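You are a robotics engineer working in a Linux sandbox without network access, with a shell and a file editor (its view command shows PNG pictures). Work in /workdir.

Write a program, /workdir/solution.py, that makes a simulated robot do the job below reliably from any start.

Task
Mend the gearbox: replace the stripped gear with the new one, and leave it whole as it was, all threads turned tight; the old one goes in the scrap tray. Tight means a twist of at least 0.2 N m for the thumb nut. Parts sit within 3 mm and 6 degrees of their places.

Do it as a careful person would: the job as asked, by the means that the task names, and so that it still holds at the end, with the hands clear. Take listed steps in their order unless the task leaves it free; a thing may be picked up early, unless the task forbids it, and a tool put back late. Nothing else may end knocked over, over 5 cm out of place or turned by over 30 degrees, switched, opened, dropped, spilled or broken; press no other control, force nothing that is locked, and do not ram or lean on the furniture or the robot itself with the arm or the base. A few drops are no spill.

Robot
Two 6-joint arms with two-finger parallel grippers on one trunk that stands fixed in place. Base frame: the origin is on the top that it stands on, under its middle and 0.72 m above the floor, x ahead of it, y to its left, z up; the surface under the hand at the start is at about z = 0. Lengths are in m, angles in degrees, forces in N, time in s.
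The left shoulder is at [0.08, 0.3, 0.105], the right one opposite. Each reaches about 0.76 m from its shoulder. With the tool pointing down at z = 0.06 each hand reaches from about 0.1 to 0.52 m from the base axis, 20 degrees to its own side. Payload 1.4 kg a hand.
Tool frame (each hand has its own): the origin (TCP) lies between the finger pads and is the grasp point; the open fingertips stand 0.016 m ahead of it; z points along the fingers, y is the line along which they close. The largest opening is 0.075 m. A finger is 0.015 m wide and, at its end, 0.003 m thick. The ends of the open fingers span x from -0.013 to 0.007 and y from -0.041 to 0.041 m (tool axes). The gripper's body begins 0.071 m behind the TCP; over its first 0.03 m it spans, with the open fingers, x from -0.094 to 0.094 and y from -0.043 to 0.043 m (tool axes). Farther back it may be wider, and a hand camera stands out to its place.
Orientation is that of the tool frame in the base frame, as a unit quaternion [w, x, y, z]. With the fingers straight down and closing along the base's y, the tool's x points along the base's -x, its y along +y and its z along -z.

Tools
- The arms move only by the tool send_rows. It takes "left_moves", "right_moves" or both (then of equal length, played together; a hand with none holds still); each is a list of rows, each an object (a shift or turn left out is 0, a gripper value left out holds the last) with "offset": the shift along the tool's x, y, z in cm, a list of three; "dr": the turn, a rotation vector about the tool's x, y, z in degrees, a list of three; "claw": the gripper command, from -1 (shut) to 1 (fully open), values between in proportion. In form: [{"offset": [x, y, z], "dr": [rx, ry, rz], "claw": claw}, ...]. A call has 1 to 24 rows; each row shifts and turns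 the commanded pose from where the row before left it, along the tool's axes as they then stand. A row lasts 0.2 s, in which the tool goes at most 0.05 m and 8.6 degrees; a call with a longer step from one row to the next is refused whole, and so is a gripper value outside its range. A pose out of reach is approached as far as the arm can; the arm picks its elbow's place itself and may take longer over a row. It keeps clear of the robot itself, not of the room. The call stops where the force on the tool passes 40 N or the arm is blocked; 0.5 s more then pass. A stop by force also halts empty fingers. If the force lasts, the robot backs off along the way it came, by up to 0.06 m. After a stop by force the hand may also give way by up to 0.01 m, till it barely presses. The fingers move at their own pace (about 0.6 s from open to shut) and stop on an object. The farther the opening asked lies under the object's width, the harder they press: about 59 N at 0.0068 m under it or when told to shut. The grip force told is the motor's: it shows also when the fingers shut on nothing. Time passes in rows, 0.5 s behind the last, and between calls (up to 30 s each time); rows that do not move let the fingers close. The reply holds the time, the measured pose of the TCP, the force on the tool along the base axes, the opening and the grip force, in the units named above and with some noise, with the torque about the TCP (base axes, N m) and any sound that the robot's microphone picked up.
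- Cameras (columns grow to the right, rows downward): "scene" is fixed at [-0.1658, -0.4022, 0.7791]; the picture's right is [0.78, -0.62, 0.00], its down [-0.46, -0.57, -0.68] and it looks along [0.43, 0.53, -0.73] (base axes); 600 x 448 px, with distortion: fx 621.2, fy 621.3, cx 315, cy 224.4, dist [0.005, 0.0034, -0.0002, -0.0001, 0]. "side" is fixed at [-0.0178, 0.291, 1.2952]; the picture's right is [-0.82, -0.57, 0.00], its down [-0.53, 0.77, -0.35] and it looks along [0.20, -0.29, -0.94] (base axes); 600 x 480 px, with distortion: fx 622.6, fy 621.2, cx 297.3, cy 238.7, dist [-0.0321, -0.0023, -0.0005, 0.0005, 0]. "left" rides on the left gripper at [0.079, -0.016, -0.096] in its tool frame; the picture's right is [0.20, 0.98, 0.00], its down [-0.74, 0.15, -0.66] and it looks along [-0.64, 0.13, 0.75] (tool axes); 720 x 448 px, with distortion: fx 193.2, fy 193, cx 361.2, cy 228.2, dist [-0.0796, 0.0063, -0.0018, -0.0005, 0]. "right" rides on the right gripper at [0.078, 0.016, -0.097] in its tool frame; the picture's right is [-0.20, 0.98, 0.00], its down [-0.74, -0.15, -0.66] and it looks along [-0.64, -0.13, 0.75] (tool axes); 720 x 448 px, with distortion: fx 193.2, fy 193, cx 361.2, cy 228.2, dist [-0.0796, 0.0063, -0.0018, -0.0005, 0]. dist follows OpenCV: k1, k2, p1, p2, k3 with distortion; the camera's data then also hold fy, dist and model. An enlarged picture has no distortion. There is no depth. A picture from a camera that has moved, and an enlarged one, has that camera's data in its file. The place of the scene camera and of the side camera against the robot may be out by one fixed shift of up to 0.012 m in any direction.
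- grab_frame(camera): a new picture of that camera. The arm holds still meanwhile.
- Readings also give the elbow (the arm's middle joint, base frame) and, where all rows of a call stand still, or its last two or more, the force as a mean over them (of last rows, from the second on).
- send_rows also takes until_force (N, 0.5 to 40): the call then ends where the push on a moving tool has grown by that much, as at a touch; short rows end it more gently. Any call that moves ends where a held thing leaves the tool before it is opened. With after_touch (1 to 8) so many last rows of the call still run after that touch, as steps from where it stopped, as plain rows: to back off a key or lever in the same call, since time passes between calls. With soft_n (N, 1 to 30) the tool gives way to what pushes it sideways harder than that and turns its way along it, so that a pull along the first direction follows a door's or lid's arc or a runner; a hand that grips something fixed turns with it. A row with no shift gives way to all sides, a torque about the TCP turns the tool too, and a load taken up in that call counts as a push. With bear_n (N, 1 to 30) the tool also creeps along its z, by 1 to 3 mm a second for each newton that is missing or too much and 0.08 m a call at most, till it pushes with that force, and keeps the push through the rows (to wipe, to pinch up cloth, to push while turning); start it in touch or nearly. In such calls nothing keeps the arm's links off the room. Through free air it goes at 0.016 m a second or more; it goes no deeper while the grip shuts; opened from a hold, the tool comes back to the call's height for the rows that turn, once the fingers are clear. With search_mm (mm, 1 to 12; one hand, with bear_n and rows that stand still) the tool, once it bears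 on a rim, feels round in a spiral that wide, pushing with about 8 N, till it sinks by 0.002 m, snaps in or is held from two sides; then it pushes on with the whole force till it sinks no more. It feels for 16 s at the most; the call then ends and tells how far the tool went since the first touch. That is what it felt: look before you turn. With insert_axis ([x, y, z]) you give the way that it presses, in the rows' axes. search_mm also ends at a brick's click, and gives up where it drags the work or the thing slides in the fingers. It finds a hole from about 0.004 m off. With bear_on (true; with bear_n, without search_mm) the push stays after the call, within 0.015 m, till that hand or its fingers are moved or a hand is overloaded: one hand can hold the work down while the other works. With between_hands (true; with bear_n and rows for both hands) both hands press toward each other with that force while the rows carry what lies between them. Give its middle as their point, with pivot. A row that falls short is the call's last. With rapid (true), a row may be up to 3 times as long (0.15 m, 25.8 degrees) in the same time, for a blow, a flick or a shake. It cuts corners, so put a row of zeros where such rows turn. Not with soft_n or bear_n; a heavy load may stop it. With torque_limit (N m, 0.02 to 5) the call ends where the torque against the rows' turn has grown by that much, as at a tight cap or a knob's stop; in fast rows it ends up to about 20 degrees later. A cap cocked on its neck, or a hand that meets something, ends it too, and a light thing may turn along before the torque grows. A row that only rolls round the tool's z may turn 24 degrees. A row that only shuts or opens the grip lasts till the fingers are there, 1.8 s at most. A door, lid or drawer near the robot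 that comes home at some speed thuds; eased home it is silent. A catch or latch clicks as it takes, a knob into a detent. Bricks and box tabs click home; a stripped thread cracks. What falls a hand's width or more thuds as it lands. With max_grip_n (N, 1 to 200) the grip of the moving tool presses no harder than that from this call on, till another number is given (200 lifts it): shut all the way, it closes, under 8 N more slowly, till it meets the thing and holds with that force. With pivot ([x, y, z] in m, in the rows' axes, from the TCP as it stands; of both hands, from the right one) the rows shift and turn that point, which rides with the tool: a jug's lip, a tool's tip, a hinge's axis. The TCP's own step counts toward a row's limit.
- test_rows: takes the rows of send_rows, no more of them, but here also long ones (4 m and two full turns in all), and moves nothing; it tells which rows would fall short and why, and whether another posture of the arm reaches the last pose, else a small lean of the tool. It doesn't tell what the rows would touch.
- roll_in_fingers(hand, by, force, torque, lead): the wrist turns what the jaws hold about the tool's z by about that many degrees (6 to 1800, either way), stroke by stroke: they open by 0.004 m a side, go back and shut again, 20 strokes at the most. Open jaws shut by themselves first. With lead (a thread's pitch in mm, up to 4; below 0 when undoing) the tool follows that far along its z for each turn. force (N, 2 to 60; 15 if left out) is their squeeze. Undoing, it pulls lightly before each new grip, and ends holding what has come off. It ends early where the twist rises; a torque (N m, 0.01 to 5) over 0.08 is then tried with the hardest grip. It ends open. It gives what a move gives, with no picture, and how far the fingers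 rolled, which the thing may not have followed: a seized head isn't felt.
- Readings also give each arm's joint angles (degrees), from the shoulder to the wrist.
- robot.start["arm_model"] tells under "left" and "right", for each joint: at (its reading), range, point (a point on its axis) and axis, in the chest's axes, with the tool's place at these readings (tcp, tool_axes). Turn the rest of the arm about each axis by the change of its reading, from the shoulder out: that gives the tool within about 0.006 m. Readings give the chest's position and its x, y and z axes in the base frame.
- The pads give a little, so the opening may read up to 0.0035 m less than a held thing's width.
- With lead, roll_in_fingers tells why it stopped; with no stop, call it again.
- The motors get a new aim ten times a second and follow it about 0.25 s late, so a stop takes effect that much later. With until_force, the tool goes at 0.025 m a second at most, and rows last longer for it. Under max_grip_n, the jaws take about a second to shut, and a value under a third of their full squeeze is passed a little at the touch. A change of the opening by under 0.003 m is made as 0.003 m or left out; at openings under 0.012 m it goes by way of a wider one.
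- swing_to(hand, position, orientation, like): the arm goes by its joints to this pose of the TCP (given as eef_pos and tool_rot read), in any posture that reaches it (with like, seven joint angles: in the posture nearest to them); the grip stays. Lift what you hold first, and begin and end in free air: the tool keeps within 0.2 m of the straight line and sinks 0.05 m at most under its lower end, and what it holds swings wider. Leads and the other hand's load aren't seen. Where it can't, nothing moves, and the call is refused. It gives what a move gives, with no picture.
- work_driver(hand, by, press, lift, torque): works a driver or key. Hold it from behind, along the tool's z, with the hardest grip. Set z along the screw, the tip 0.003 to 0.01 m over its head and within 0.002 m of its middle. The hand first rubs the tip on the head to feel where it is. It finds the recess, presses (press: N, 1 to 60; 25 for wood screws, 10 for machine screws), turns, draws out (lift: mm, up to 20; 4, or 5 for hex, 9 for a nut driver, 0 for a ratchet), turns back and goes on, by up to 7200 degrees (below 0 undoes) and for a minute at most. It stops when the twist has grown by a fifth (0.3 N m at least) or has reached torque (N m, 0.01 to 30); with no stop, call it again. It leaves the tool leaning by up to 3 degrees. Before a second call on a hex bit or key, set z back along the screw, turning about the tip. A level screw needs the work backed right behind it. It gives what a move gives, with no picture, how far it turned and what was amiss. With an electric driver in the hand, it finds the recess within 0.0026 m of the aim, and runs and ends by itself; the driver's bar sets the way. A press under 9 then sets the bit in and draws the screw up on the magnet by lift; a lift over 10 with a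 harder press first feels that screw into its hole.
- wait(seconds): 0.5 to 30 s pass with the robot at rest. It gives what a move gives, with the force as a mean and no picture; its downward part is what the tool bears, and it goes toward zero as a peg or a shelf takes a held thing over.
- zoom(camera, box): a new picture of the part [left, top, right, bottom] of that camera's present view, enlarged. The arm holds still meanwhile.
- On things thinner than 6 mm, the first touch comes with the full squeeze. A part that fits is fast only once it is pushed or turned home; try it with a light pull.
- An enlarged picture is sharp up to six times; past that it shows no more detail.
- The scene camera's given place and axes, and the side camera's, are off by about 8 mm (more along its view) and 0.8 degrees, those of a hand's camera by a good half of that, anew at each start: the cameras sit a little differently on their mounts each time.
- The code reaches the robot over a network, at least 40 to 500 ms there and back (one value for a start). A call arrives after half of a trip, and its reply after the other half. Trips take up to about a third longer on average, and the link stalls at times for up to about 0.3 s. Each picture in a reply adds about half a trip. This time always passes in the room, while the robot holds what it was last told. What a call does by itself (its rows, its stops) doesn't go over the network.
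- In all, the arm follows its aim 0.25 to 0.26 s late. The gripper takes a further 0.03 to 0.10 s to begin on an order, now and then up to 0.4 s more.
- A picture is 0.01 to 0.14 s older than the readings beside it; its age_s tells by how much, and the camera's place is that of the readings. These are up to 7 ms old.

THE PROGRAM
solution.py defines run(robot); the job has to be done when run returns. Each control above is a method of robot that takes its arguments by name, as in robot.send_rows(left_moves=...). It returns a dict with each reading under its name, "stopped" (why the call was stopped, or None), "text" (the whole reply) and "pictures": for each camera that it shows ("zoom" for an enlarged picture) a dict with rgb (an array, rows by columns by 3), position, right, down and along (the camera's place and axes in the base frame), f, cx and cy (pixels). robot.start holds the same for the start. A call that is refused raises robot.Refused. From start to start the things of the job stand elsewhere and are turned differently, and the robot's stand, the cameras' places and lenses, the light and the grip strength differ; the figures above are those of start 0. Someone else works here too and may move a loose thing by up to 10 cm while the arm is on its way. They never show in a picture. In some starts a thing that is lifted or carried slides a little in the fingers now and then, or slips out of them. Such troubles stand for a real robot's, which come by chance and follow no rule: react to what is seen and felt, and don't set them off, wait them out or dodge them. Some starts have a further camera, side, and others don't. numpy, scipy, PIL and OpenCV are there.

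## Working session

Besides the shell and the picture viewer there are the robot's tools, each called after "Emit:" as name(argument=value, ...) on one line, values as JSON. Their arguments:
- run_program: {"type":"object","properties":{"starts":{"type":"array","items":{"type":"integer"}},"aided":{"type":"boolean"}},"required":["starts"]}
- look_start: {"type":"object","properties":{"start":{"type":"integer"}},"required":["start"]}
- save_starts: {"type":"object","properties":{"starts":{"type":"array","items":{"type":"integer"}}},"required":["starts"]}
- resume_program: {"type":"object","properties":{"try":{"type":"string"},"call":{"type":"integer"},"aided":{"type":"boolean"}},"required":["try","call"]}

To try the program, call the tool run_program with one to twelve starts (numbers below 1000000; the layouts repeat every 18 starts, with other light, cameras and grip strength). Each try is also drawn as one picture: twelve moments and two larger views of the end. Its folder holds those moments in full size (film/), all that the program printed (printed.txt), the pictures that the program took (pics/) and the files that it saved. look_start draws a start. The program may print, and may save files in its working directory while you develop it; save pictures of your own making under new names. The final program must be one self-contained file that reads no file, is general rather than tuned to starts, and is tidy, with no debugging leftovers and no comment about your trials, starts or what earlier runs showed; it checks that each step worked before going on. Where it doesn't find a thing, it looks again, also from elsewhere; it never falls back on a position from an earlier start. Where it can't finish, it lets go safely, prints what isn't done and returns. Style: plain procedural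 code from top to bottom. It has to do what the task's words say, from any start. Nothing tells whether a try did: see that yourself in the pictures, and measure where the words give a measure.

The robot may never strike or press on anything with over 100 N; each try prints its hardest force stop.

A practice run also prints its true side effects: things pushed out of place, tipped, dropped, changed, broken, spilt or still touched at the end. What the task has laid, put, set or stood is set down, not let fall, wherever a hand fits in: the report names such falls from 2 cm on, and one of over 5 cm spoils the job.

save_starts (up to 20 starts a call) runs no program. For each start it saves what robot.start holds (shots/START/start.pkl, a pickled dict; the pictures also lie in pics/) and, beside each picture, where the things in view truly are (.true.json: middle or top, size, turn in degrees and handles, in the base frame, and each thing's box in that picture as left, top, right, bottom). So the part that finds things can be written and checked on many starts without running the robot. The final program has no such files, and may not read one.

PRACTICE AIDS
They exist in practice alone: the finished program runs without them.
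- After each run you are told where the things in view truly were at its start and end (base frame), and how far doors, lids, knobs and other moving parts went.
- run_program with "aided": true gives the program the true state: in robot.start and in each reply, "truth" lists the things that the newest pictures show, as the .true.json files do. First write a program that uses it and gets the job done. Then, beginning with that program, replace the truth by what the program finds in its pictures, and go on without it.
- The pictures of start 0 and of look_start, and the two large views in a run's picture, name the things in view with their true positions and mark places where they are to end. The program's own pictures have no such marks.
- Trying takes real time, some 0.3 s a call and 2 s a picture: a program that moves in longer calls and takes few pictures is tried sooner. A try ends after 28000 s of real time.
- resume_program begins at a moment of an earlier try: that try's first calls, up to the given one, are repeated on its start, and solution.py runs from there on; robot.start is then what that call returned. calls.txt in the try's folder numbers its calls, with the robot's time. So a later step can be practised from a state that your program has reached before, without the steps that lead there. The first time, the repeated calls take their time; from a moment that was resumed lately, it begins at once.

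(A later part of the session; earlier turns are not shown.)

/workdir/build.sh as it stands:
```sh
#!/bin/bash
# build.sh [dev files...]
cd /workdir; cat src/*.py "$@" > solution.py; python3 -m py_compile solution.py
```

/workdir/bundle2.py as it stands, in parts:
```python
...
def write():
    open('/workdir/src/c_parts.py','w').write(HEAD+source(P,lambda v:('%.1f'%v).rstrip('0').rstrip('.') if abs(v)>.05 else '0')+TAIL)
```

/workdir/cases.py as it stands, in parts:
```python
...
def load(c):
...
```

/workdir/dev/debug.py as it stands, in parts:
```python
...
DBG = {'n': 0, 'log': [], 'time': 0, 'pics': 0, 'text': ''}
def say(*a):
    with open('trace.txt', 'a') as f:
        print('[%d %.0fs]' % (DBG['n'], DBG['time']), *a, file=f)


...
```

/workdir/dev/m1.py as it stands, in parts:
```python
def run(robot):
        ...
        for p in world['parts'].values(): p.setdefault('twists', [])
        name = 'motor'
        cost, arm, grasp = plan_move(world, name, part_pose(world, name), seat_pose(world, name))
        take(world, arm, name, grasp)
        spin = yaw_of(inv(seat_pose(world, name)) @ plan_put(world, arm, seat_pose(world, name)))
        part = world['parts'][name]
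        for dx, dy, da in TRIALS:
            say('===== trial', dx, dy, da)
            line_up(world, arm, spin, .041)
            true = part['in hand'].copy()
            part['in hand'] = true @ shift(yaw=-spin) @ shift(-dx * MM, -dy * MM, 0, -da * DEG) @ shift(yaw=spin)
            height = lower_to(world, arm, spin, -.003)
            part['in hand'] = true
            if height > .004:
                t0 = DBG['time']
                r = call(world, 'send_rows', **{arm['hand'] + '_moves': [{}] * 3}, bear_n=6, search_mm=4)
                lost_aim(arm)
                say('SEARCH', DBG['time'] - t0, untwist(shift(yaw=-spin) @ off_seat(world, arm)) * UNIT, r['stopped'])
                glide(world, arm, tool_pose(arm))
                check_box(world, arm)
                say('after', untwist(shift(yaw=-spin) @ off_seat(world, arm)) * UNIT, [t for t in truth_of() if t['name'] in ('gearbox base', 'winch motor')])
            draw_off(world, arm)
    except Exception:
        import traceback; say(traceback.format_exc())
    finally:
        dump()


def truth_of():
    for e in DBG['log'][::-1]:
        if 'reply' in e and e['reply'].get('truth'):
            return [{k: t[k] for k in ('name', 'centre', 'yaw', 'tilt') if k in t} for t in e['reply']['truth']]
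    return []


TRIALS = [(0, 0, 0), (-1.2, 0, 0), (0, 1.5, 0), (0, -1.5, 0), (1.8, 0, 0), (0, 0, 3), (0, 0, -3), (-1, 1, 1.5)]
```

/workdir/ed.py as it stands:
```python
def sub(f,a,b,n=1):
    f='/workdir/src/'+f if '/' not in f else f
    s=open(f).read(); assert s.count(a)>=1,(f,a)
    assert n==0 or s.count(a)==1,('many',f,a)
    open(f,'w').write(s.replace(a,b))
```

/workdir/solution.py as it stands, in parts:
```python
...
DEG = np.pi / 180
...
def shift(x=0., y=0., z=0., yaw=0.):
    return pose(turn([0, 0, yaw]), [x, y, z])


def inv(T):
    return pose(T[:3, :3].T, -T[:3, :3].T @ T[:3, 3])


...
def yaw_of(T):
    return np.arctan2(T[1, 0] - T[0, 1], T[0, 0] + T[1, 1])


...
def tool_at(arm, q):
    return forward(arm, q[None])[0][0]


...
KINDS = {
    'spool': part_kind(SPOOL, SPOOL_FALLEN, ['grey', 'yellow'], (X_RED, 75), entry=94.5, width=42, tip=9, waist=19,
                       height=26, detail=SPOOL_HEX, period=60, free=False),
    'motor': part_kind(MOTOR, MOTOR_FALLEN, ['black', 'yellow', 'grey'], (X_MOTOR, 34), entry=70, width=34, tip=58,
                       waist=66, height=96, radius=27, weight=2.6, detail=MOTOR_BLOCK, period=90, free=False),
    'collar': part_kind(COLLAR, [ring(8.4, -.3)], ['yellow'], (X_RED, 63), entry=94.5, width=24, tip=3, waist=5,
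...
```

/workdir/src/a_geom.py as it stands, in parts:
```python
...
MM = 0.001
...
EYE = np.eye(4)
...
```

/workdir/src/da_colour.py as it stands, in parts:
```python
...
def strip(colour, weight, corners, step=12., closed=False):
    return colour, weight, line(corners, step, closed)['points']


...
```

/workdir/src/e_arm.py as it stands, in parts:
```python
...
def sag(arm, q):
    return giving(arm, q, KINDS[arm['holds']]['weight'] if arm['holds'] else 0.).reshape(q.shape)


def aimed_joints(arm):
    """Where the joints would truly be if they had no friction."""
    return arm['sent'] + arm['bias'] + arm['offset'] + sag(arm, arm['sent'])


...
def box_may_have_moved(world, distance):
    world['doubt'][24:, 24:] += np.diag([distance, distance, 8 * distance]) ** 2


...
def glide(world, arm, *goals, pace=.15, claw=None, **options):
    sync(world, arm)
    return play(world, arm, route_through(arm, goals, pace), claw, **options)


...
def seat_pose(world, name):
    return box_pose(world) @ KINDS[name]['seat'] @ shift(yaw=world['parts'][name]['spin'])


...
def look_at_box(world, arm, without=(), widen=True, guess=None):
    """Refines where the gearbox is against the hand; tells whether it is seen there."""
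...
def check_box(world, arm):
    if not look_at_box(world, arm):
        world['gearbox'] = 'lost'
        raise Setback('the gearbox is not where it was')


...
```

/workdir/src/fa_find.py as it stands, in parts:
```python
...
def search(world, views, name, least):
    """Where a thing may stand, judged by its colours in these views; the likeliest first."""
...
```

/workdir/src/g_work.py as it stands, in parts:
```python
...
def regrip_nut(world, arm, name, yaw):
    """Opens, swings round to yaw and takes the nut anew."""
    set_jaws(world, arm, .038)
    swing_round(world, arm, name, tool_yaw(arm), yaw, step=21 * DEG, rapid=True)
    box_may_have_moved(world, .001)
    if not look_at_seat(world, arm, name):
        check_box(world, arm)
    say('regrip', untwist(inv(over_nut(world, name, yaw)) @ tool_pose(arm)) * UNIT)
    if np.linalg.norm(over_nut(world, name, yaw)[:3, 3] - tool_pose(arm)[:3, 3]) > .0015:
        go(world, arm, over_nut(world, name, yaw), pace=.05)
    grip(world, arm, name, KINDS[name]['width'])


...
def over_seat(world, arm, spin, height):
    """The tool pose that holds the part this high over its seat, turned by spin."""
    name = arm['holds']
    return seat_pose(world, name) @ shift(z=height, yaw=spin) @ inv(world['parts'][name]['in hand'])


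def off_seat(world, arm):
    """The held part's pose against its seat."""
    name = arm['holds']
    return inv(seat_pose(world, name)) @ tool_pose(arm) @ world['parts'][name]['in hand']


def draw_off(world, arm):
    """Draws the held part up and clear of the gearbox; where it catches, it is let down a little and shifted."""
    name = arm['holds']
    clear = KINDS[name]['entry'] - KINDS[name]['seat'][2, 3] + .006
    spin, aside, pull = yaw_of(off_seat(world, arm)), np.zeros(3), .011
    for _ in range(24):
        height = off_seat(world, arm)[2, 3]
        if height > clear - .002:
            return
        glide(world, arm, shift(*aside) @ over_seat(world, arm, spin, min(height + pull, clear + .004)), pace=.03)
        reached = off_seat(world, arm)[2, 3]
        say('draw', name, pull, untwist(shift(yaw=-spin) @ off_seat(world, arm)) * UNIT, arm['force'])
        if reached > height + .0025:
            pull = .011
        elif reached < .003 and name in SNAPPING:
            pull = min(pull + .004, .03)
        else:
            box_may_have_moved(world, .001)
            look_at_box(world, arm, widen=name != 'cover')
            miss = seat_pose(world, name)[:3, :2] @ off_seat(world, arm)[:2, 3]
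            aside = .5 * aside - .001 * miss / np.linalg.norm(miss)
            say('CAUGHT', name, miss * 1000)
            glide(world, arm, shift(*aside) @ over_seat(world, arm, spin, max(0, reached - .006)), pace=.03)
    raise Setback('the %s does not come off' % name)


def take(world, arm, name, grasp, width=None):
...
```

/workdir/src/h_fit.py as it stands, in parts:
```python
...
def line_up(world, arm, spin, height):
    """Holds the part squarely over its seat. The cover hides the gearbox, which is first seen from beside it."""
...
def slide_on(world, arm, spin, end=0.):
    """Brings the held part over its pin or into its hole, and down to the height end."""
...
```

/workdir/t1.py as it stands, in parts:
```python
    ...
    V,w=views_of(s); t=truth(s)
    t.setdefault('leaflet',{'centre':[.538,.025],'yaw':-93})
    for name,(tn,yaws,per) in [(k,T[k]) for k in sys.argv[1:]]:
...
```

```bash
cd /workdir; grep -v -e '  fit' -e CHECKP -e travel runs/044_start232/trace.txt | sed -e 's/\(\.[0-9][0-9]\)[0-9]\{3,\}/\1/g' -e "s/'name': //g" -e "s/'centre': //g" | grep -v -e 'line up' -e '] reach' | awk '!/lower/ || /lower (-|[0-9]\.)/' | cut -c1-260
```

```text
[975 1799s] ===== trial 0 0 0
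[993 1839s] lower 3.39 [ 0.82  0.53  4.61  0.16 -0.44  0.15] [0.8 0.1 0. ]
[994 1840s] lower -3.0 [ 0.79 -0.01  1.4   0.14 -0.54  0.06] [ 2.1 -1.3  3.3]
[995 1842s] draw motor 0.011 [-0.96 -0.89 13.26 -0.03  0.02  0.21] [ 0.   1.2 -4.5]
[996 1843s] draw motor 0.011 [-0.64 -0.54 25.36 -0.01  0.05  0.25] [-0.5  0.5 -4. ]
[997 1844s] draw motor 0.011 [-0.46 -0.58 36.19  0.01 -0.04  0.23] [-1.  1. -4.]
[998 1846s] draw motor 0.011 [-1.5  -1.32 46.44 -0.04  0.08  0.15] [-1.8  0.2 -3.8]
[998 1846s] ===== trial -1.2 0 0
[1009 1877s] send_rows stopped in row 3 (left hand): it sank and bears again, or is held from two sides; the commanded pose is now th the left tool went since the first touch: [-0.0055, -0.0021, -0.0217]|stopped in row 3 (left hand): it sank and bears again, o
[1009 1877s] SEARCH 14.20 [-2.74 -5.02  7.52  0.24 -1.41 -0.05] stopped in row 3 (left hand): it sank and bears again, or is held from two sides; the commanded pose is now the measured one
[1012 1880s] after [-5.25 -5.5   8.62  0.07 -1.04  0.13] [{'gearbox base', [0.26, 0.07, 0.038], 'yaw': -55.0, 'tilt': 0}, {'winch motor', [0.214, 0.127, 0.09], 'yaw': -55.0, 'tilt': 1}]
[1013 1882s] draw motor 0.011 [-8.38 -4.32 11.3  -0.91  2.11 -0.29] [-3.6  0.6 -8.9]
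[1014 1883s] draw motor 0.011 [-8.41 -1.32 13.41 -0.35  2.16 -0.26] [ -2.1   1.1 -11.6]
[1015 1883s] CAUGHT motor [-8.61  2.84  0.  ]
[1017 1887s] draw motor 0.011 [-6.72  1.32 10.36  0.06  1.7   0.  ] [ -2.8   1.9 -10.4]
[1018 1888s] draw motor 0.011 [-6.24  2.   13.26  0.06  1.72  0.14] [ -3.3   1.8 -10.8]
[1019 1889s] draw motor 0.011 [-5.23  1.76 16.03 -0.    1.82  0.  ] [ -2.2   1.9 -12. ]
[1020 1890s] draw motor 0.011 [-4.68  2.4  18.25  0.16  1.97 -0.09] [-0.3 -0.3 -8.6]
[1021 1890s] CAUGHT motor [-3.91  2.51  0.  ]
[1023 1894s] draw motor 0.011 [-8.28  2.31  5.77  0.18  2.73  0.13] [ -4.7   3.5 -11.2]
[1024 1894s] CAUGHT motor [-3.4   2.95  0.  ]
[1026 1898s] draw motor 0.011 [-2.08  0.22 10.66 -0.05  0.66 -0.05] [-1.3 -0.8 -4.3]
[1027 1899s] draw motor 0.011 [-2.01 -0.14 21.78 -0.07  0.63 -0.11] [ 0.7 -0.4 -4.4]
[1028 1900s] draw motor 0.011 [-2.4  -0.12 32.44 -0.13  0.71 -0.06] [-1.4  1.4 -5.3]
[1029 1902s] draw motor 0.011 [-1.15  0.78 44.04  0.02  0.36 -0.07] [-1.3  1.1 -4.1]
[1029 1902s] ===== trial 0 1.5 0
[1039 1917s] lower 3.26 [-1.82 -2.15  6.3  -0.38  0.23 -0.03] [ 0.8 -2.1  3.8]
[1040 1918s] lower -3.0 [-1.73 -2.67  5.83 -0.36  0.24 -0.19] [ 1.3 -0.6  8. ]
[1041 1935s] send_rows  the left tool went since the first touch: [0.0006, 0.0001, -0.0002]
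[1041 1935s] SEARCH 17.09 [-2.66 -1.68  5.28 -1.45  1.09 -0.58] None
[1044 1937s] after [-3.46 -1.71  7.26 -1.59  1.25 -0.42] [{'gearbox base', [0.266, 0.075, 0.038], 'yaw': -59.0, 'tilt': 0}, {'winch motor', [0.231, 0.134, 0.089], 'yaw': -60.0, 'tilt': 2}]
[1045 1940s] draw motor 0.011 [-4.85 -0.39 11.32 -0.19  1.6  -0.14] [-0.3 -0.2 -9.4]
[1046 1941s] draw motor 0.011 [-4.37 -0.05 13.21 -0.14  1.54 -0.14] [ -1.2   1.4 -10.9]
[1047 1941s] CAUGHT motor [-3.16  3.07  0.  ]
[1049 1944s] draw motor 0.011 [-5.16  0.23  9.58 -0.02  1.73 -0.23] [ 1.2 -0.5 -8.9]
[1050 1945s] draw motor 0.011 [-5.38  0.49 10.84 -0.01  1.78 -0.29] [ -2.    2.  -10.4]
[1051 1945s] CAUGHT motor [-2.78  2.92  0.  ]
[1053 1949s] draw motor 0.011 [-1.57  0.16 10.09 -0.23  1.22 -0.2 ] [-2.7 -0.6 -4.6]
[1054 1950s] draw motor 0.011 [-1.45  0.32 17.37 -0.28  1.16 -0.02] [ 0.3 -0.5 -4.4]
[1055 1952s] draw motor 0.011 [-1.43  0.41 25.96 -0.21  1.01 -0.  ] [-0.7  0.1 -3. ]
[1056 1953s] draw motor 0.011 [-1.44  0.44 35.21 -0.21  1.   -0.08] [-0.6  0.2 -3.8]
[1057 1954s] draw motor 0.011 [-1.53  1.14 44.35 -0.14  0.87  0.05] [-1.6  0.3 -4.4]
[1057 1954s] ===== trial 0 -1.5 0
[1070 1994s] send_rows  the left tool went since the first touch: [0.0006, -0.0006, 0.0]
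[1070 1994s] SEARCH 17.09 [-0.73 -3.38 28.02 -0.03 -0.13 -0.08] None
[1073 1996s] after [-2.24 -3.08 29.61 -0.02  0.06  0.03] [{'gearbox base', [0.268, 0.075, 0.038], 'yaw': -59.0, 'tilt': 0}, {'winch motor', [0.23, 0.134, 0.111], 'yaw': -60.0, 'tilt': 0}]
[1074 1998s] draw motor 0.011 [-3.02 -1.2  39.49 -0.35  0.51 -0.26] [-2.2  0.3 -3.5]
[1075 1999s] draw motor 0.011 [-1.95 -0.45 44.79 -0.29  0.39 -0.31] [-3.1  0.2 -3.1]
[1075 1999s] ===== trial 1.8 0 0
[1090 2028s] lower 9.95 [-2.24 -0.83 10.1   0.06  0.36 -0.21] [ 0.5  0.1 -1.1]
[1091 2030s] lower 0.10 [-1.03 -0.1   0.94  0.13  0.02 -0.1 ] [ 0.1 -0.7  2. ]
[1092 2031s] lower -3.0 [-1.   -0.12  0.72  0.12  0.02 -0.09] [-0.5 -0.5  3.6]
[1093 2032s] draw motor 0.011 [-3.5  -0.77 10.16 -0.2   0.66 -0.34] [ 0.4  0.4 -4.6]
[1094 2034s] draw motor 0.011 [-3.67  1.41 14.7   0.33  0.72 -0.37] [-0.1 -0.1 -9.4]
[1095 2035s] draw motor 0.011 [-2.45  2.59 18.69  0.53  0.57 -0.37] [ -2.4   0.1 -11.1]
[1096 2036s] draw motor 0.011 [-0.81  3.56 23.48  0.73  0.29 -0.37] [ -2.4   0.1 -10.5]
[1097 2037s] draw motor 0.011 [ 1.21  3.71 28.04  0.9  -0.05 -0.55] [ -1.3   1.  -11.1]
[1098 2038s] draw motor 0.011 [ 2.32  5.14 32.14  0.93 -0.25 -0.42] [ -2.8   1.2 -13.2]
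[1099 2039s] draw motor 0.011 [ 3.65  5.21 35.33  1.07 -0.45 -0.47] [ -0.8  -0.2 -11.9]
[1100 2040s] draw motor 0.011 [ 4.52  6.32 37.79  1.12 -0.49 -0.44] [ -1.3   0.6 -11.8]
[1101 2040s] CAUGHT motor [-1.98  0.67  0.  ]
[1103 2048s] draw motor 0.011 [-21.32  -0.71  37.35   0.02   4.78  -0.7 ] [-3.2  4.1 -9.7]
[1104 2048s] CAUGHT motor [-2.34  1.43  0.  ]
[1106 2055s] draw motor 0.011 [ 6.42  4.51 40.38  2.   -2.62 -0.42] [-1.7  2.2 -3.3]
[1106 2055s] ===== trial 0 0 3
[1123 2109s] send_rows  the left tool went since the first touch: [0.0005, -0.0006, -0.0002]
[1123 2109s] SEARCH 17.09 [ 2.94  0.91 25.21  0.42 -0.9   3.73] None
[1126 2111s] after [-2.71 -3.25 28.85 -0.25  0.06  3.67] [{'gearbox base', [0.282, 0.077, 0.038], 'yaw': -66.0, 'tilt': 0}, {'winch motor', [0.252, 0.139, 0.111], 'yaw': -63.0, 'tilt': 1}]
[1127 2114s] draw motor 0.011 [ 1.28 -0.36 38.12  0.17 -0.58 -0.1 ] [-1.7  1.1 -3.9]
[1128 2115s] draw motor 0.011 [ 0.45 -2.43 43.55 -0.15 -0.09 -0.43] [-2.8  1.2 -3.6]
[1128 2115s] ===== trial 0 0 -3
[1145 2165s] send_rows  the left tool went since the first touch: [0.0004, -0.0008, -0.0001]
[1145 2165s] SEARCH 17.0 [ 1.38  1.02 26.14 -0.17 -0.04 -3.95] None
[1148 2167s] after [-3.11 -1.93 28.6  -0.81  0.6  -4.03] [{'gearbox base', [0.282, 0.077, 0.038], 'yaw': -66.0, 'tilt': 0}, {'winch motor', [0.253, 0.14, 0.111], 'yaw': -71.0, 'tilt': 1}]
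[1149 2169s] draw motor 0.011 [ 0.   -1.21 37.78 -0.22 -0.07 -0.34] [-0.2  0.6 -5.2]
[1150 2170s] draw motor 0.011 [-0.28 -1.24 43.99 -0.15 -0.15 -0.32] [-0.4  0.7 -3. ]
[1150 2170s] ===== trial -1 1 1.5
[1167 2220s] send_rows  the left tool went since the first touch: [0.0, -0.0006, 0.0]
[1167 2220s] SEARCH 17.09 [ 0.61  1.29 27.04  0.45 -0.76  2.53] None
[1170 2222s] after [-2.26 -1.77 29.61  0.04 -0.23  2.9 ] [{'gearbox base', [0.282, 0.077, 0.038], 'yaw': -66.0, 'tilt': 0}, {'winch motor', [0.253, 0.14, 0.112], 'yaw': -64.0, 'tilt': 0}]
[1171 2225s] draw motor 0.011 [ 1.19 -1.   38.87 -0.2  -0.07 -0.01] [-2.2  1.2 -4.4]
[1172 2226s] draw motor 0.011 [ 0.36 -2.35 44.28 -0.3   0.1  -0.18] [-2.1  1.1 -4.3]
```

```bash
cd /workdir; grep -e 'line up' -e '] lower' -e '=====' runs/044_start232/trace.txt | sed -e 's/\(\.[0-9][0-9]\)[0-9]\{3,\}/\1/g' | cut -c1-110
```

```text
[975 1799s] ===== trial 0 0 0
[979 1806s] line up motor [ 2.29 -4.27 48.9  -0.27 -1.68 -3.58]
[981 1812s] line up motor [ 1.27  0.27 41.21  0.12 -0.07 -0.  ]
[983 1817s] line up motor [-2.86 -0.47 40.61 -0.09  0.39 -0.27]
[985 1822s] line up motor [-2.08 -0.14 40.8   0.05  0.32  0.18]
[987 1827s] line up motor [-1.66 -0.61 40.94 -0.05  0.33 -0.09]
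[989 1832s] line up motor [-1.25  0.89 40.51  0.11  0.3  -0.19]
[990 1834s] lower 30.50 [-0.76  0.39 31.61  0.19  0.14 -0.09] [ 1.8 -1.2 -1.3]
[991 1836s] lower 21.61 [ 0.52 -0.12 22.64  0.17 -0.18 -0.08] [ 0.2 -0.4 -1.6]
[992 1837s] lower 12.64 [ 0.24 -0.11 13.39  0.15 -0.2  -0.04] [ 0.6 -0.3 -0.5]
[993 1839s] lower 3.39 [ 0.82  0.53  4.61  0.16 -0.44  0.15] [0.8 0.1 0. ]
[994 1840s] lower -3.0 [ 0.79 -0.01  1.4   0.14 -0.54  0.06] [ 2.1 -1.3  3.3]
[998 1846s] ===== trial -1.2 0 0
[1002 1848s] line up motor [-2.03 -0.47 43.56 -0.14  0.33 -0.42]
[1004 1854s] line up motor [-0.93  0.26 41.63  0.09  0.   -0.13]
[1006 1859s] line up motor [-0.59  0.5  40.98  0.07  0.23  0.07]
[1007 1862s] lower 30.97 [-1.    1.23 30.47  0.02  0.33 -0.21] [ 0.9 -2.1  0.1]
[1008 1863s] lower 20.47 [-0.96  0.8  29.18  0.24 -0.66 -0.23] [1.5 0.  5.4]
[1029 1902s] ===== trial 0 1.5 0
[1033 1904s] line up motor [-0.93 -0.06 43.58  0.04  0.7   0.27]
[1035 1910s] line up motor [-0.33  0.09 40.67 -0.04  0.21 -0.08]
[1036 1912s] lower 30.66 [-1.8  -1.   29.71 -0.15  0.45  0.05] [-0.3  0.9 -2.2]
[1037 1914s] lower 19.70 [-0.48 -0.66 21.89 -0.27  0.09  0.04] [ 1.3 -1.3 -1.4]
[1038 1915s] lower 11.88 [-0.51 -0.83 13.27 -0.27  0.04  0.02] [ 1.5 -0.9 -0.5]
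[1039 1917s] lower 3.26 [-1.82 -2.15  6.3  -0.38  0.23 -0.03] [ 0.8 -2.1  3.8]
[1040 1918s] lower -3.0 [-1.73 -2.67  5.83 -0.36  0.24 -0.19] [ 1.3 -0.6  8. ]
[1057 1954s] ===== trial 0 -1.5 0
[1061 1957s] line up motor [-1.27  0.48 44.32  0.99  0.31 -0.25]
[1063 1962s] line up motor [-1.15  0.21 41.85  0.28  0.2   0.12]
[1065 1968s] line up motor [-1.74 -1.01 41.19 -0.1   0.29  0.07]
[1067 1973s] line up motor [-0.36  0.27 40.45 -0.07  0.21  0.09]
[1068 1975s] lower 30.45 [-0.93 -0.98 30.36 -0.06  0.28 -0.2 ] [ 2.2 -1.8 -0.3]
[1069 1976s] lower 20.35 [-1.78 -1.74 28.48  0.15 -0.25 -0.16] [ 3.3 -0.9  5.7]
[1075 1999s] ===== trial 1.8 0 0
[1079 2002s] line up motor [-1.94 -2.   43.98 -0.21  0.37 -0.83]
[1081 2008s] line up motor [-1.68 -1.34 40.81 -0.14  0.25 -0.21]
[1083 2013s] line up motor [-1.95 -0.73 40.54 -0.07  0.26 -0.37]
[1085 2018s] line up motor [-1.04 -0.62 40.87 -0.11  0.25  0.1 ]
[1087 2023s] line up motor [-0.02 -0.31 41.   -0.1   0.24  0.18]
[1088 2025s] lower 31.00 [-1.24 -0.32 30.18 -0.09  0.2  -0.1 ] [ 0.5 -0.7 -0.4]
[1089 2027s] lower 20.18 [-2.03  0.1  19.96  0.05  0.35 -0.11] [ 0.5  0.7 -0.8]
[1090 2028s] lower 9.95 [-2.24 -0.83 10.1   0.06  0.36 -0.21] [ 0.5  0.1 -1.1]
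[1091 2030s] lower 0.10 [-1.03 -0.1   0.94  0.13  0.02 -0.1 ] [ 0.1 -0.7  2. ]
[1092 2031s] lower -3.0 [-1.   -0.12  0.72  0.12  0.02 -0.09] [-0.5 -0.5  3.6]
[1106 2055s] ===== trial 0 0 3
[1110 2058s] line up motor [28.84  1.65 65.17  1.01  1.39  0.9 ]
[1112 2068s] line up motor [ 1.94 -0.49 42.44 -0.13  1.12  0.09]
[1114 2073s] line up motor [-2.19 -0.7  41.35 -0.26  0.56  0.07]
[1116 2078s] line up motor [-1.89  0.12 40.72  0.03  0.51 -0.06]
[1118 2083s] line up motor [-1.83  0.19 41.9  -0.02  0.33 -0.09]
[1120 2088s] line up motor [-1.22 -0.45 41.23 -0.15  0.33 -0.03]
[1121 2091s] lower 31.23 [ 1.56  2.7  28.57  0.21 -0.29  0.12] [ 4.7 -2.2  0.5]
[1122 2092s] lower 18.57 [ 1.66  2.52 25.68  0.97 -1.29  0.18] [ 1.9 -1.5  4.8]
[1128 2115s] ===== trial 0 0 -3
[1132 2118s] line up motor [-5.83 -4.3  48.08 -0.45  0.73  0.14]
[1134 2124s] line up motor [-0.6  -1.11 40.61 -0.08  0.09 -0.27]
[1136 2128s] line up motor [-1.59 -0.62 40.97 -0.08  0.38 -0.09]
[1138 2134s] line up motor [-1.74 -1.08 41.55 -0.26  0.2  -0.17]
[1140 2139s] line up motor [-0.96  0.51 40.78  0.05  0.21  0.04]
[1142 2144s] line up motor [-1.02 -0.53 41.14 -0.11  0.51  0.22]
[1143 2146s] lower 31.13 [ 0.32  1.25 30.15  0.19 -0.16 -0.07] [ 0.   0.6 -1.5]
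[1144 2148s] lower 20.14 [ 0.83  1.39 26.47  0.26 -0.28 -0.43] [2.6 0.  6.8]
[1150 2170s] ===== trial -1 1 1.5
[1154 2173s] line up motor [-4.72 -5.08 44.12 -0.63  0.78 -0.25]
[1156 2179s] line up motor [-1.75 -0.85 41.4   0.07  0.07  0.08]
[1158 2184s] line up motor [-0.91 -0.33 40.79 -0.07  0.33 -0.08]
[1160 2189s] line up motor [-1.82 -1.08 41.02 -0.25  0.43  0.01]
[1162 2194s] line up motor [-2.04  0.04 41.02 -0.18  0.22 -0.3 ]
[1164 2199s] line up motor [-1.81  0.33 40.72 -0.06  0.39 -0.1 ]
[1165 2202s] lower 30.71 [-0.33  1.62 30.2   0.29 -0.19 -0.07] [ 2.3 -1.8 -0.5]
[1166 2203s] lower 20.19 [-0.03  1.58 27.27  0.67 -0.74  0.13] [ 3.  -0.4  5.3]
```

```bash
cd /workdir; sed -n '/trial -1 1 1.5/,$p' runs/044_start232/trace.txt | grep -e 'line up' -e fit | sed -e 's/\(\.[0-9][0-9]\)[0-9]\{3,\}/\1/g' | cut -c1-120 | head -16; cat > t25.py <<'E'
import pickle,numpy as np,sys
np.set_printoptions(precision=2,suppress=True,linewidth=200)
log=pickle.load(open('/workdir/runs/044_start232/log.pkl','rb'))
for e in log:
    if 'fit' in e and 1153<=e['n']<=1165:
        a=e['arms']['left']; print(e['n'],e['fit'][:12],'q-sent',np.degrees(a['q']-a['sent']),'off',np.degrees(a['offset']),'q',np.degrees(a['q']).round())
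E
python3 t25.py; cat > t26.py <<'E'
import sys,glob,re,numpy as np,collections
S=collections.defaultdict(list)
for run in sys.argv[1:]:
  for d in sorted(glob.glob('/workdir/runs/%s*'%run)):
    cur=[];name=None
    for l in open(d+'/trace.txt'):
        m=re.match(r'\[(\d+) \d+s\] line up (.*) \[(.*)\]',l)
        if m:
            name=m.group(2); v=[float(x) for x in m.group(3).split()]; cur.append(np.hypot(v[0],v[1]))
        elif cur and '] lower' in l:
            S[name].append(cur[1:]); cur=[]
for k,v in S.items(): print(k[:16].ljust(16),' | '.join(' '.join('%.1f'%x for x in c) for c in v))
E
python3 t26.py 043
```

```text
[1153 2173s]   fit look_in_hand:motor p1153 share 0.71 good 155 [ 0.06  0.07  0.02  0.07 -0.03  0.1 ]
[1154 2173s]   fit look_at_box p1154 share 0.75 good 699 [ 5.04  5.33 -0.9   0.61 -0.81  0.21]
[1154 2173s] line up motor [-4.72 -5.08 44.12 -0.63  0.78 -0.25]
[1156 2179s]   fit look_at_box p1156 share 0.74 good 696 [ 2.01  0.96 -0.8   0.12 -0.33 -0.18]
[1156 2179s] line up motor [-1.75 -0.85 41.4   0.07  0.07  0.08]
[1158 2184s]   fit look_at_box p1158 share 0.75 good 698 [ 0.83  0.1  -0.47  0.04 -0.12 -0.03]
[1158 2184s] line up motor [-0.91 -0.33 40.79 -0.07  0.33 -0.08]
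[1160 2189s]   fit look_at_box p1160 share 0.75 good 700 [ 1.03  1.47 -0.21  0.13 -0.22  0.09]
[1160 2189s] line up motor [-1.82 -1.08 41.02 -0.25  0.43  0.01]
[1162 2194s]   fit look_at_box p1162 share 0.75 good 701 [ 1.19  0.67 -0.34  0.08 -0.21 -0.05]
[1162 2194s] line up motor [-2.04  0.04 41.02 -0.18  0.22 -0.3 ]
[1164 2199s]   fit look_at_box p1164 share 0.75 good 700 [ 1.46  0.25 -0.17  0.02 -0.24 -0.07]
[1164 2199s] line up motor [-1.81  0.33 40.72 -0.06  0.39 -0.1 ]
[1170 2222s]   fit look_at_box p1170 share 0.75 good 699 [ 4.09  1.71 -0.47  0.39 -0.52 -0.09]
1153 look_in_hand q-sent [ 0.1   0.45  0.49 -0.6   0.62  0.15] off [-1.61  0.74  0.21  2.03  1.78  1.28] q [ 31.  -2. 100.  80.  87.  59.]
1154 look_at_box q-sent [ 0.1   0.45  0.49 -0.6   0.62  0.15] off [-1.61  0.74  0.21  2.03  1.78  1.28] q [ 31.  -2. 100.  80.  87.  59.]
1156 look_at_box q-sent [-0.02  0.2   0.51 -0.41  0.61 -0.01] off [-1.56  0.72  0.08  2.75  1.63  1.13] q [ 31.  -2. 101.  78.  87.  59.]
1158 look_at_box q-sent [ 0.06  0.54  0.24 -0.28  0.63  0.06] off [-1.57  0.69 -0.01  2.98  1.66  1.23] q [ 31.  -1. 100.  79.  87.  59.]
1160 look_at_box q-sent [-0.02  0.54  0.17 -0.11  0.68  0.16] off [-1.59  0.69 -0.04  2.94  1.7   1.22] q [ 31.  -1. 100.  79.  87.  59.]
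1162 look_at_box q-sent [-0.25  0.51  0.21 -0.2   0.55 -0.44] off [-1.56  0.72 -0.02  2.96  1.63  1.16] q [ 31.  -1. 101.  79.  87.  58.]
1164 look_at_box q-sent [-0.23  0.64  0.12 -0.18  0.61 -0.37] off [-1.56  0.72 -0.03  2.98  1.64  1.19] q [ 31.  -1. 101.  79.  87.  59.]
new gear          | 1.0 1.4 1.2 0.5 | 1.9 0.9 0.5 | 1.5 0.2 | 0.8 | 0.7 | 0.3 | 0.9 0.8
blue gear        0.7 |  | 1.7 1.1 1.8 1.4 1.8 | 0.7 | 3.1 1.1 1.9 1.3 1.6 | 0.7 | 0.6 | 1.5 2.2 0.2
spacer            |  | 1.1 0.9 0.7 | 0.8 | 1.2 0.9 0.7 | 0.5 | 0.6 | 1.0 0.2
cover            1.2 0.5 |  | 0.9 1.0 0.5 | 0.9 0.7 | 0.5 |  | 0.5 | 0.7
nut by the motor 1.5 0.3 | 0.9 0.8 0.3 | 0.4 | 0.6 | 2.0 1.0 1.7 1.9 1.4 | 0.9 1.4 1.5 0.2 | 1.0 1.1 0.7 | 1.9 1.6 0.9 1.0 0.6
nut by the spool 1.1 0.6 | 0.4 | 1.9 0.5 | 0.7 | 0.6 | 0.5 | 1.1 0.9 0.8 | 1.1 0.3
collar            | 1.7 0.3 | 1.6 1.5 1.0 0.6 | 0.4 | 0.5 | 0.6 | 1.4 1.0 0.7 | 1.4 0.4
motor            1.5 1.3 0.4 |  | 0.6 | 0.6 | 0.4 | 1.8 1.2 0.6 | 1.0 1.2 1.2 0.2 | 0.5 | 1.2 0.8 0.8 0.8
spool            1.6 1.1 0.4 | 1.0 0.2 | 1.5 1.4 0.1 | 1.3 1.3 0.9 0.9 0.8 |  | 0.8 | 1.7 0.6 | 0.7
```

```bash
cd /workdir; cat > t25.py <<'E'
import pickle,numpy as np,sys
from solution import *
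log=pickle.load(open('/workdir/runs/044_start232/log.pkl','rb'))
w=pickle.load(open('/workdir/runs/043_start232/ck965.pkl','rb')); arm=w['arms']['left']
print('lasting',np.degrees(w['state'][:6]),'passing',np.degrees(w['state'][6:12]),'sd',np.degrees(np.sqrt(np.diag(w['doubt'])[:12])), 'bias',np.degrees(arm['bias']))
for e in log:
    if 'fit' in e and 1153<=e['n']<=1165 and e['fit']=='look_at_box':
        a=e['arms']['left']; B=e['box']; H=e['inhand']['motor']; seat=KINDS['motor']['seat']
        pred=inv(B@seat)@tool_at(arm,a['q']+a['offset'])@H
        seen=inv(e['T']@seat)@inv(a['mount'])@H
        print(e['n'],'box',B[:2,3]*1000,round(yaw_of(B)/DEG,2),'pred',pred[:3,3]*1000,'seen',seen[:3,3]*1000,'read',(inv(shift(.282,.077,0,-66*DEG)@seat)@tool_at(arm,a['q'])@H)[:3,3]*1000,'sent',(inv(shift(.282,.077,0,-66*DEG)@seat)@tool_at(arm,a['sent'])@H)[:3,3]*1000)
E
python3 t25.py
```

```text
lasting [-1.49  0.36  0.47  3.37  1.9   2.39] passing [ 0.01  0.03  0.05  0.08 -0.24  0.03] sd [0.34 0.28 0.35 0.22 0.14 0.65 0.14 0.13 0.16 0.23 0.17 0.35] bias [ 0.01  0.1   0.17 -0.11 -0.05  0.01]
1154 box [275.79  83.16] -65.13 pred [-0.7  -1.   42.53] seen [-4.65 -5.23 44.51] read [  7.51 -10.44  46.95] sent [  8.14 -12.52  51.5 ]
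1156 box [276.01  83.36] -65.09 pred [-0.19  0.1  40.45] seen [-1.76 -0.92 41.66] read [10.32 -6.42 44.08] sent [12.15 -8.35 47.7 ]
1158 box [276.01  83.38] -65.13 pred [-0.25 -0.23 40.3 ] seen [-0.92 -0.32 40.91] read [10.91 -6.43 43.29] sent [12.2  -8.35 47.15]
1160 box [275.96  83.39] -65.14 pred [-1.03  0.02 40.76] seen [-1.77 -1.18 41.24] read [ 9.91 -6.57 43.62] sent [11.81 -8.7  47.14]
1162 box [276.    83.45] -65.12 pred [-1.12  0.62 40.6 ] seen [-2.04  0.01 41.18] read [ 9.75 -5.37 43.63] sent [12.   -8.13 47.18]
1164 box [276.    83.46] -65.12 pred [-0.68  0.6  40.4 ] seen [-1.82  0.3  40.86] read [10.28 -5.44 43.38] sent [12.34 -8.49 47.1 ]
```

```bash
cd /workdir; cat src/a_geom.py | sed -n 60,132p; cat >> t25.py <<'E'
print(np.degrees(arm['range']).T)
for e in log:
    if 'fit' in e and 1156<=e['n']<=1165 and e['fit']=='look_at_box':
        a=e['arms']['left']; arm.update(a); print(np.degrees(a['sent']), np.degrees(sag(arm,a['sent'])))
E
python3 t25.py | tail -7
```

```text
def wrap(angle, period=2 * np.pi):
    return (angle + period / 2) % period - period / 2


def raised(T, height):
    return shift(z=height) @ T


def pointing_down(x, y, z, yaw=0., pitch=0.):
    """Tool pose; at yaw 0 the camera is on the robot's side, and pitch leans the fingers away from it."""
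    return pose(turn([0, 0, yaw]) @ turn([0, np.pi - pitch, 0]), [x, y, z])


def forward(arm, q):
    """Tool poses and Jacobians for rows of joint angles."""
    R = np.tile(np.eye(3), (len(q), 1, 1))
    p = np.zeros((len(q), 3))
    axes, points = [], []
    for i in range(6):
        axis, point = arm['axis'][i], arm['point'][i]
        K = np.cross(np.eye(3), axis)
        angle = (q[:, i] - arm['at'][i])[:, None, None]
        axes.append(R @ axis)
        points.append(R @ point + p)
        R = R @ (np.eye(3) + np.sin(angle) * K + (1 - np.cos(angle)) * (K @ K))
        p = points[-1] - R @ point
    T = np.tile(EYE, (len(q), 1, 1))
    T[:, :3, :3] = R @ arm['tool'][:3, :3]
    T[:, :3, 3] = R @ arm['tool'][:3, 3] + p
    axes, points = np.stack(axes, 2), np.stack(points, 2)
    return T, np.concatenate([np.cross(axes, T[:, :3, 3, None] - points, axis=1), axes], 1)


def tool_at(arm, q):
    return forward(arm, q[None])[0][0]


def pose_errors(goals, T):
    spin = Rotation.from_matrix(goals[:, :3, :3] @ T[:, :3, :3].transpose(0, 2, 1)).as_rotvec()
    return np.c_[goals[:, :3, 3] - T[:, :3, 3], spin]


def inverse(arm, goals, seed=None, margin=DEG):
    """True joint angles for tool poses. At a joint's end the orientation gives way, not the place."""
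    goals = np.asarray(goals)
    low = arm['range'][:, 0] + arm['offset'] + margin
    high = arm['range'][:, 1] + arm['offset'] - margin
    if seed is None:
        away = goals[:, :2, 3] - 0.044 * goals[:, :2, 0] - arm['point'][0, :2]
        bearing = np.arctan2(away[:, 1], away[:, 0])
        roll = wrap(np.arctan2(-goals[:, 0, 1], goals[:, 1, 1]) - bearing)
        seed = np.tile(np.array([0, 20, 90, 70, 90, 0]) * DEG, (len(goals), 1))
        seed[:, 0] = bearing * np.sign(arm['axis'][0, 2])
        seed[:, 5] = roll * np.sign(arm['axis'][5, 2])
    q = np.clip(np.broadcast_to(seed, (len(goals), 6)), low, high)
    weight = np.array([1, 1, 1, .02, .02, .02])
    for _ in range(25):
        T, J = forward(arm, q)
        error = pose_errors(goals, T) * weight
        J = J * weight[:, None]
        free = np.ones(q.shape, bool)
        for _ in range(2):
            A = J * free[:, None]
            At = A.transpose(0, 2, 1)
            step = np.linalg.solve(At @ A + 1e-6 * np.eye(6), At @ error[..., None])[..., 0]
            free &= ~((q <= low) & (step < 0) | (q >= high) & (step > 0))
        largest = np.abs(step).max(1, keepdims=True)
        q = np.clip(q + step * np.minimum(1, .3 / (largest + 1e-12)), low, high)
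        if largest.max() < 1e-5:
            break
    return q, pose_errors(goals, forward(arm, q)[0])
[[-148.  -88.    2.  -88.    2. -118.]
 [ 173.  118.  175.   88.  178.  118.]]
[ 30.88  -1.89 100.32  78.83  86.26  58.92] [ 0.    0.43  0.45 -0.17  0.72 -0.05]
[ 30.88  -1.66 100.24  78.87  86.24  58.76] [ 0.    0.43  0.45 -0.18  0.72 -0.05]
[ 30.85  -1.74 100.33  78.89  86.2   58.74] [ 0.    0.43  0.44 -0.18  0.72 -0.05]
[ 30.83  -1.81 100.36  78.78  86.26  58.74] [ 0.    0.43  0.45 -0.17  0.72 -0.05]
[ 30.96  -1.81 100.38  78.75  86.3   58.97] [ 0.    0.43  0.45 -0.17  0.72 -0.05]
```

```bash
cd /workdir; cat >> t25.py <<'E'
q=a['sent']+a['offset']; s1=sag(arm,a['sent']); s2=sag(arm,q)
print(np.degrees(s1),np.degrees(s2)); print((inv(B@seat)@tool_at(arm,q+s1)@H)[:3,3]*1000-(inv(B@seat)@tool_at(arm,q+s2)@H)[:3,3]*1000)
E
python3 t25.py | tail -2
```

```text
[ 0.    0.43  0.45 -0.17  0.72 -0.05] [ 0.    0.41  0.42 -0.39  0.66 -0.  ]
[-1.26 -0.56 -0.12]
```

```bash
cd /workdir; cat > /tmp/e3.py <<'E'
from ed import sub
sub('e_arm.py', "sag(arm, arm['sent'])", "sag(arm, arm['sent'] + arm['offset'])")
sub('g_work.py', '''        if reached > height + .0025:
''', '''        if reached > height + (.0055 if arm['force'][2] < -7.5 and height > .003 else .0025):
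''')
sub('g_work.py', '''            box_may_have_moved(world, .001)
            look_at_box(world, arm, widen=name != 'cover')
            miss = seat_pose(world, name)[:3, :2] @ off_seat(world, arm)[:2, 3]
            aside = .5 * aside - .001 * miss / np.linalg.norm(miss)
            say('CAUGHT', name, miss * 1000)
            glide(world, arm, shift(*aside) @ over_seat(world, arm, spin, max(0, reached - .006)), pace=.03)
''', '''            miss = seat_pose(world, name)[:3, :2] @ off_seat(world, arm)[:2, 3]
            aside = .5 * aside - .001 * miss / np.linalg.norm(miss)
            say('CAUGHT', name, miss * 1000)
            glide(world, arm, shift(*aside) @ over_seat(world, arm, spin, max(0, reached - .008)), pace=.03)
            box_may_have_moved(world, .001)
            look_at_box(world, arm, widen=name != 'cover')
''')
E
python3 /tmp/e3.py
python3 - <<'E'
s=open('/workdir/dev/m1.py').read()
a=s.index("            line_up(world"); b=s.index("    except Exception")
s=s[:a]+'''            ERR[0] = shift(yaw=-spin) @ shift(-dx * MM, -dy * MM, 0, -da * DEG) @ shift(yaw=spin)
            n = DBG['n']
            try:
                slide_on(world, arm, spin)
                say('SLID', DBG['n'] - n)
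            except Setback as e:
                say('SETBACK', e)
            draw_off(world, arm)
            check_box(world, arm)
            say('after', [t for t in truth_of() if t['name'] in ('gearbox base',)])
'''+s[b:]
s=s[:s.index('TRIALS = [')]+'''TRIALS = [(0, 0, 0), (0, 0, 0), (-1., 0, 0), (0, 1., 0), (0, -1., 0), (1., 0, 0), (0, 0, 2)]
ERR = [EYE]
_look_in_hand = look_in_hand


def look_in_hand(world, arm):
    ok = _look_in_hand(world, arm)
    if ok:
        world['parts'][arm['holds']]['in hand'] = world['parts'][arm['holds']]['in hand'] @ ERR[0]
    return ok
'''
open('/workdir/dev/m1.py','w').write(s)
E
./build.sh dev/debug.py dev/m1.py
```

```text
(no output)
```

Emit:
resume_program(try="043_start232", call=965, aided=true)

```text
start 232: the program ran to its end; ended at 2008 s after 139 calls; force stops 0; side effects: winch motor is still touched; picture: runs/045_start232/film.png
truly, at the start (base frame, m): gearbox base middle [0.259, 0.069, 0.038], turned -55.0 degrees; output gear middle [0.294, 0.02, 0.054], turned -55.0 degrees; gear middle [0.378, -0.297, 0.016], turned -47.0 degrees; blue gear middle [0.245, 0.089, 0.04], turned -55.0 degrees; pillar middle [0.195, 0.161, 0.035], turned -55.0 degrees; pillar middle [0.324, -0.023, 0.035], turned -55.0 degrees; gearbox cover middle [0.259, 0.069, 0.063], turned -55.0 degrees; thumb nut middle [0.195, 0.161, 0.07], turned -55.0 degrees; thumb nut middle [0.324, -0.023, 0.07], turned -55.0 degrees; winch motor middle [0.221, 0.124, 0.082], turned -55.0 degrees; spool middle [0.294, 0.02, 0.088], turned -55.0 degrees; stripped gear middle [0.27, 0.054, 0.03], turned -55.0 degrees; scrap tray top [0.324, 0.36, 0.004], turned -87.0 degrees; scrap tray middle [0.324, 0.36,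 0.015], turned -87.0 degrees; leaflet middle [0.548, 0.081, 0.133], turned -93.0 degrees
truly, at the end (base frame, m): gearbox base middle [0.26, 0.07, 0.038], turned -55.0 degrees; output gear middle [0.295, 0.021, 0.054], turned -50.0 degrees; gear middle [0.271, 0.055, 0.03], turned -101.0 degrees; blue gear middle [0.247, 0.09, 0.04], turned -55.0 degrees; pillar middle [0.196, 0.161, 0.035], turned -55.0 degrees; pillar middle [0.325, -0.022, 0.035], turned -55.0 degrees; gearbox cover middle [0.261, 0.07, 0.063], turned -55.0 degrees; shaft collar middle [0.295, 0.02, 0.068], turned -56.0 degrees; thumb nut middle [0.196, 0.161, 0.07], turned 154.0 degrees; thumb nut middle [0.325, -0.022, 0.07], turned 98.0 degrees; winch motor middle [0.222, 0.125, 0.124], turned -54.0 degrees; spool middle [0.344, 0.14, 0.013], turned -33.0 degrees; stripped gear middle [0.324, 0.365, 0.02], turned 143.0 degrees; scrap tray top [0.324, 0.36, 0.004], turned -87.0 degrees; scrap tray middle [0.324, 0.36, 0.015], turned -87.0 degrees; leaflet middle [0.548, 0.081, 0.133], turned -93.0 degrees
```

```bash
cd /workdir; cat > t27.py <<'E'
import sys,glob,re
d=sorted(glob.glob('/workdir/runs/%s*'%sys.argv[1]))[-1]; out=''
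for l in open(d+'/trace.txt'):
    m=re.match(r'\[(\d+) \d+s\] (line up motor|lower \S+|draw motor \S+|bear \S+) \[(.*?)\](?: \[(.*)\])?',l)
    if m:
        v=[float(x) for x in m.group(3).split()]
        out+=' %s%.0f(%.1f,%.1f)'%({'li':'U','lo':'','dr':'^','be':'B'}[m.group(2)[:2]],v[2],v[0],v[1])
        if m.group(2)[:2]=='dr' and float(m.group(4).split()[2])<-7: out+='!'
    elif re.search('=====|SLID|SETB|CAUGHT|after|Error|File',l): out+=('\n' if '=====' in l else ' ')+l.split('] ',1)[-1].strip()[:(6 if 'CAUGHT' in l else 90)]
print(out)
E
python3 t27.py 045
```

```text
===== trial 0 0 0 U50(1.4,-4.6) U41(0.2,-0.1) 31(0.6,0.5) 20(-0.1,0.1) 10(0.1,0.1) 2(0.6,0.5) 1(0.7,0.3) SLID 11 ^12(-0.3,0.2) ^22(-0.9,0.4) ^34(0.2,0.8) ^46(0.1,0.6) after [{'name': 'gearbox base', 'centre': [0.26, 0.07, 0.038], 'yaw': -55.0, 'tilt': 0}]
===== trial 0 0 0 U44(-1.3,-0.3) U41(-1.3,0.7) U41(-0.3,0.1) 30(0.7,-0.5) 22(0.7,0.2) 13(0.1,-0.0) 4(0.8,-0.2) 1(0.6,-0.6) SLID 13 ^13(-1.2,-1.1) ^24(-1.0,0.0) ^34(-0.6,-0.9) ^45(-1.6,-1.1) after [{'name': 'gearbox base', 'centre': [0.26, 0.07, 0.038], 'yaw': -55.0, 'tilt': 0}]
===== trial -1.0 0 0 U44(0.9,-0.5) U40(-0.2,-0.1) 31(1.3,0.1) 22(0.5,-0.3) 12(0.7,0.1) 3(1.2,-0.4) 1(1.4,-0.7) SLID 11 ^12(-1.1,-1.2) ^23(-0.3,-1.1) ^34(-0.7,-1.0) ^46(-1.4,-1.2) after [{'name': 'gearbox base', 'centre': [0.26, 0.07, 0.038], 'yaw': -55.0, 'tilt': 0}]
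===== trial 0 1.0 0 U47(0.2,-1.0) U42(1.1,-0.1) U40(0.2,0.3) 30(0.7,-0.1) 21(-0.0,-0.1) 13(-0.2,-0.5) 5(0.1,-1.2) 1(0.6,-1.8) SLID 13 ^13(0.1,-1.4) ^24(-1.1,-1.5) ^34(-0.3,-1.4) ^46(-0.4,-1.5) after [{'name': 'gearbox base', 'centre': [0.26, 0.07, 0.038], 'yaw': -55.0, 'tilt': 0}]
===== trial 0 -1.0 0 U45(0.8,1.3) U40(-0.6,-0.8) U41(-1.2,-0.9) U41(1.1,1.2) U40(-1.2,-0.3) U41(-1.0,0.3) 32(-0.0,0.6) 24(0.4,0.5) 15(0.8,0.1) 8(-0.3,-0.1) 2(0.9,0.6) SLID 19 ^17(-0.3,0.2) ^29(-0.3,0.1) ^42(-1.2,-0.1) after [{'name': 'gearbox base', 'centre': [0.26, 0.07, 0.038], 'yaw': -55.0, 'tilt': 0}]
===== trial 1.0 0 0 U42(-1.6,-1.0) U41(-0.8,-0.9) U41(0.6,0.8) U41(0.1,-0.8) U41(-0.6,0.2) 31(-0.5,0.5) 22(-0.4,0.7) 15(0.5,0.3) 4(-0.7,0.3) 1(-0.5,-0.2) SLID 17 ^14(-1.1,-0.9) ^25(-0.1,0.2) ^36(-1.6,-0.9) ^46(-0.8,-0.8) after [{'name': 'gearbox base', 'centre': [0.26, 0.07, 0.038], 'yaw': -55.0, 'tilt': 0}]
===== trial 0 0 2 U44(1.2,0.1) U42(0.3,0.6) 33(0.5,0.3) 24(-0.1,-0.4) 16(0.8,-0.3) 5(0.5,-0.6) 1(0.4,-0.6) SLID 11 ^12(-0.6,-0.8) ^22(-1.0,-0.8) ^31(-2.0,-1.9) ^42(-0.3,-1.0) after [{'name': 'gearbox base', 'centre': [0.26, 0.07, 0.038], 'yaw': -55.0, 'tilt': 0}]
```

```bash
cd /workdir; cp -r src old/v9; ./build.sh dev/debug.py dev/drops.py dev/d2.py; df -h /workdir | tail -1
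```

```text
/dev/vda        252G   13G   69G  16% /
```

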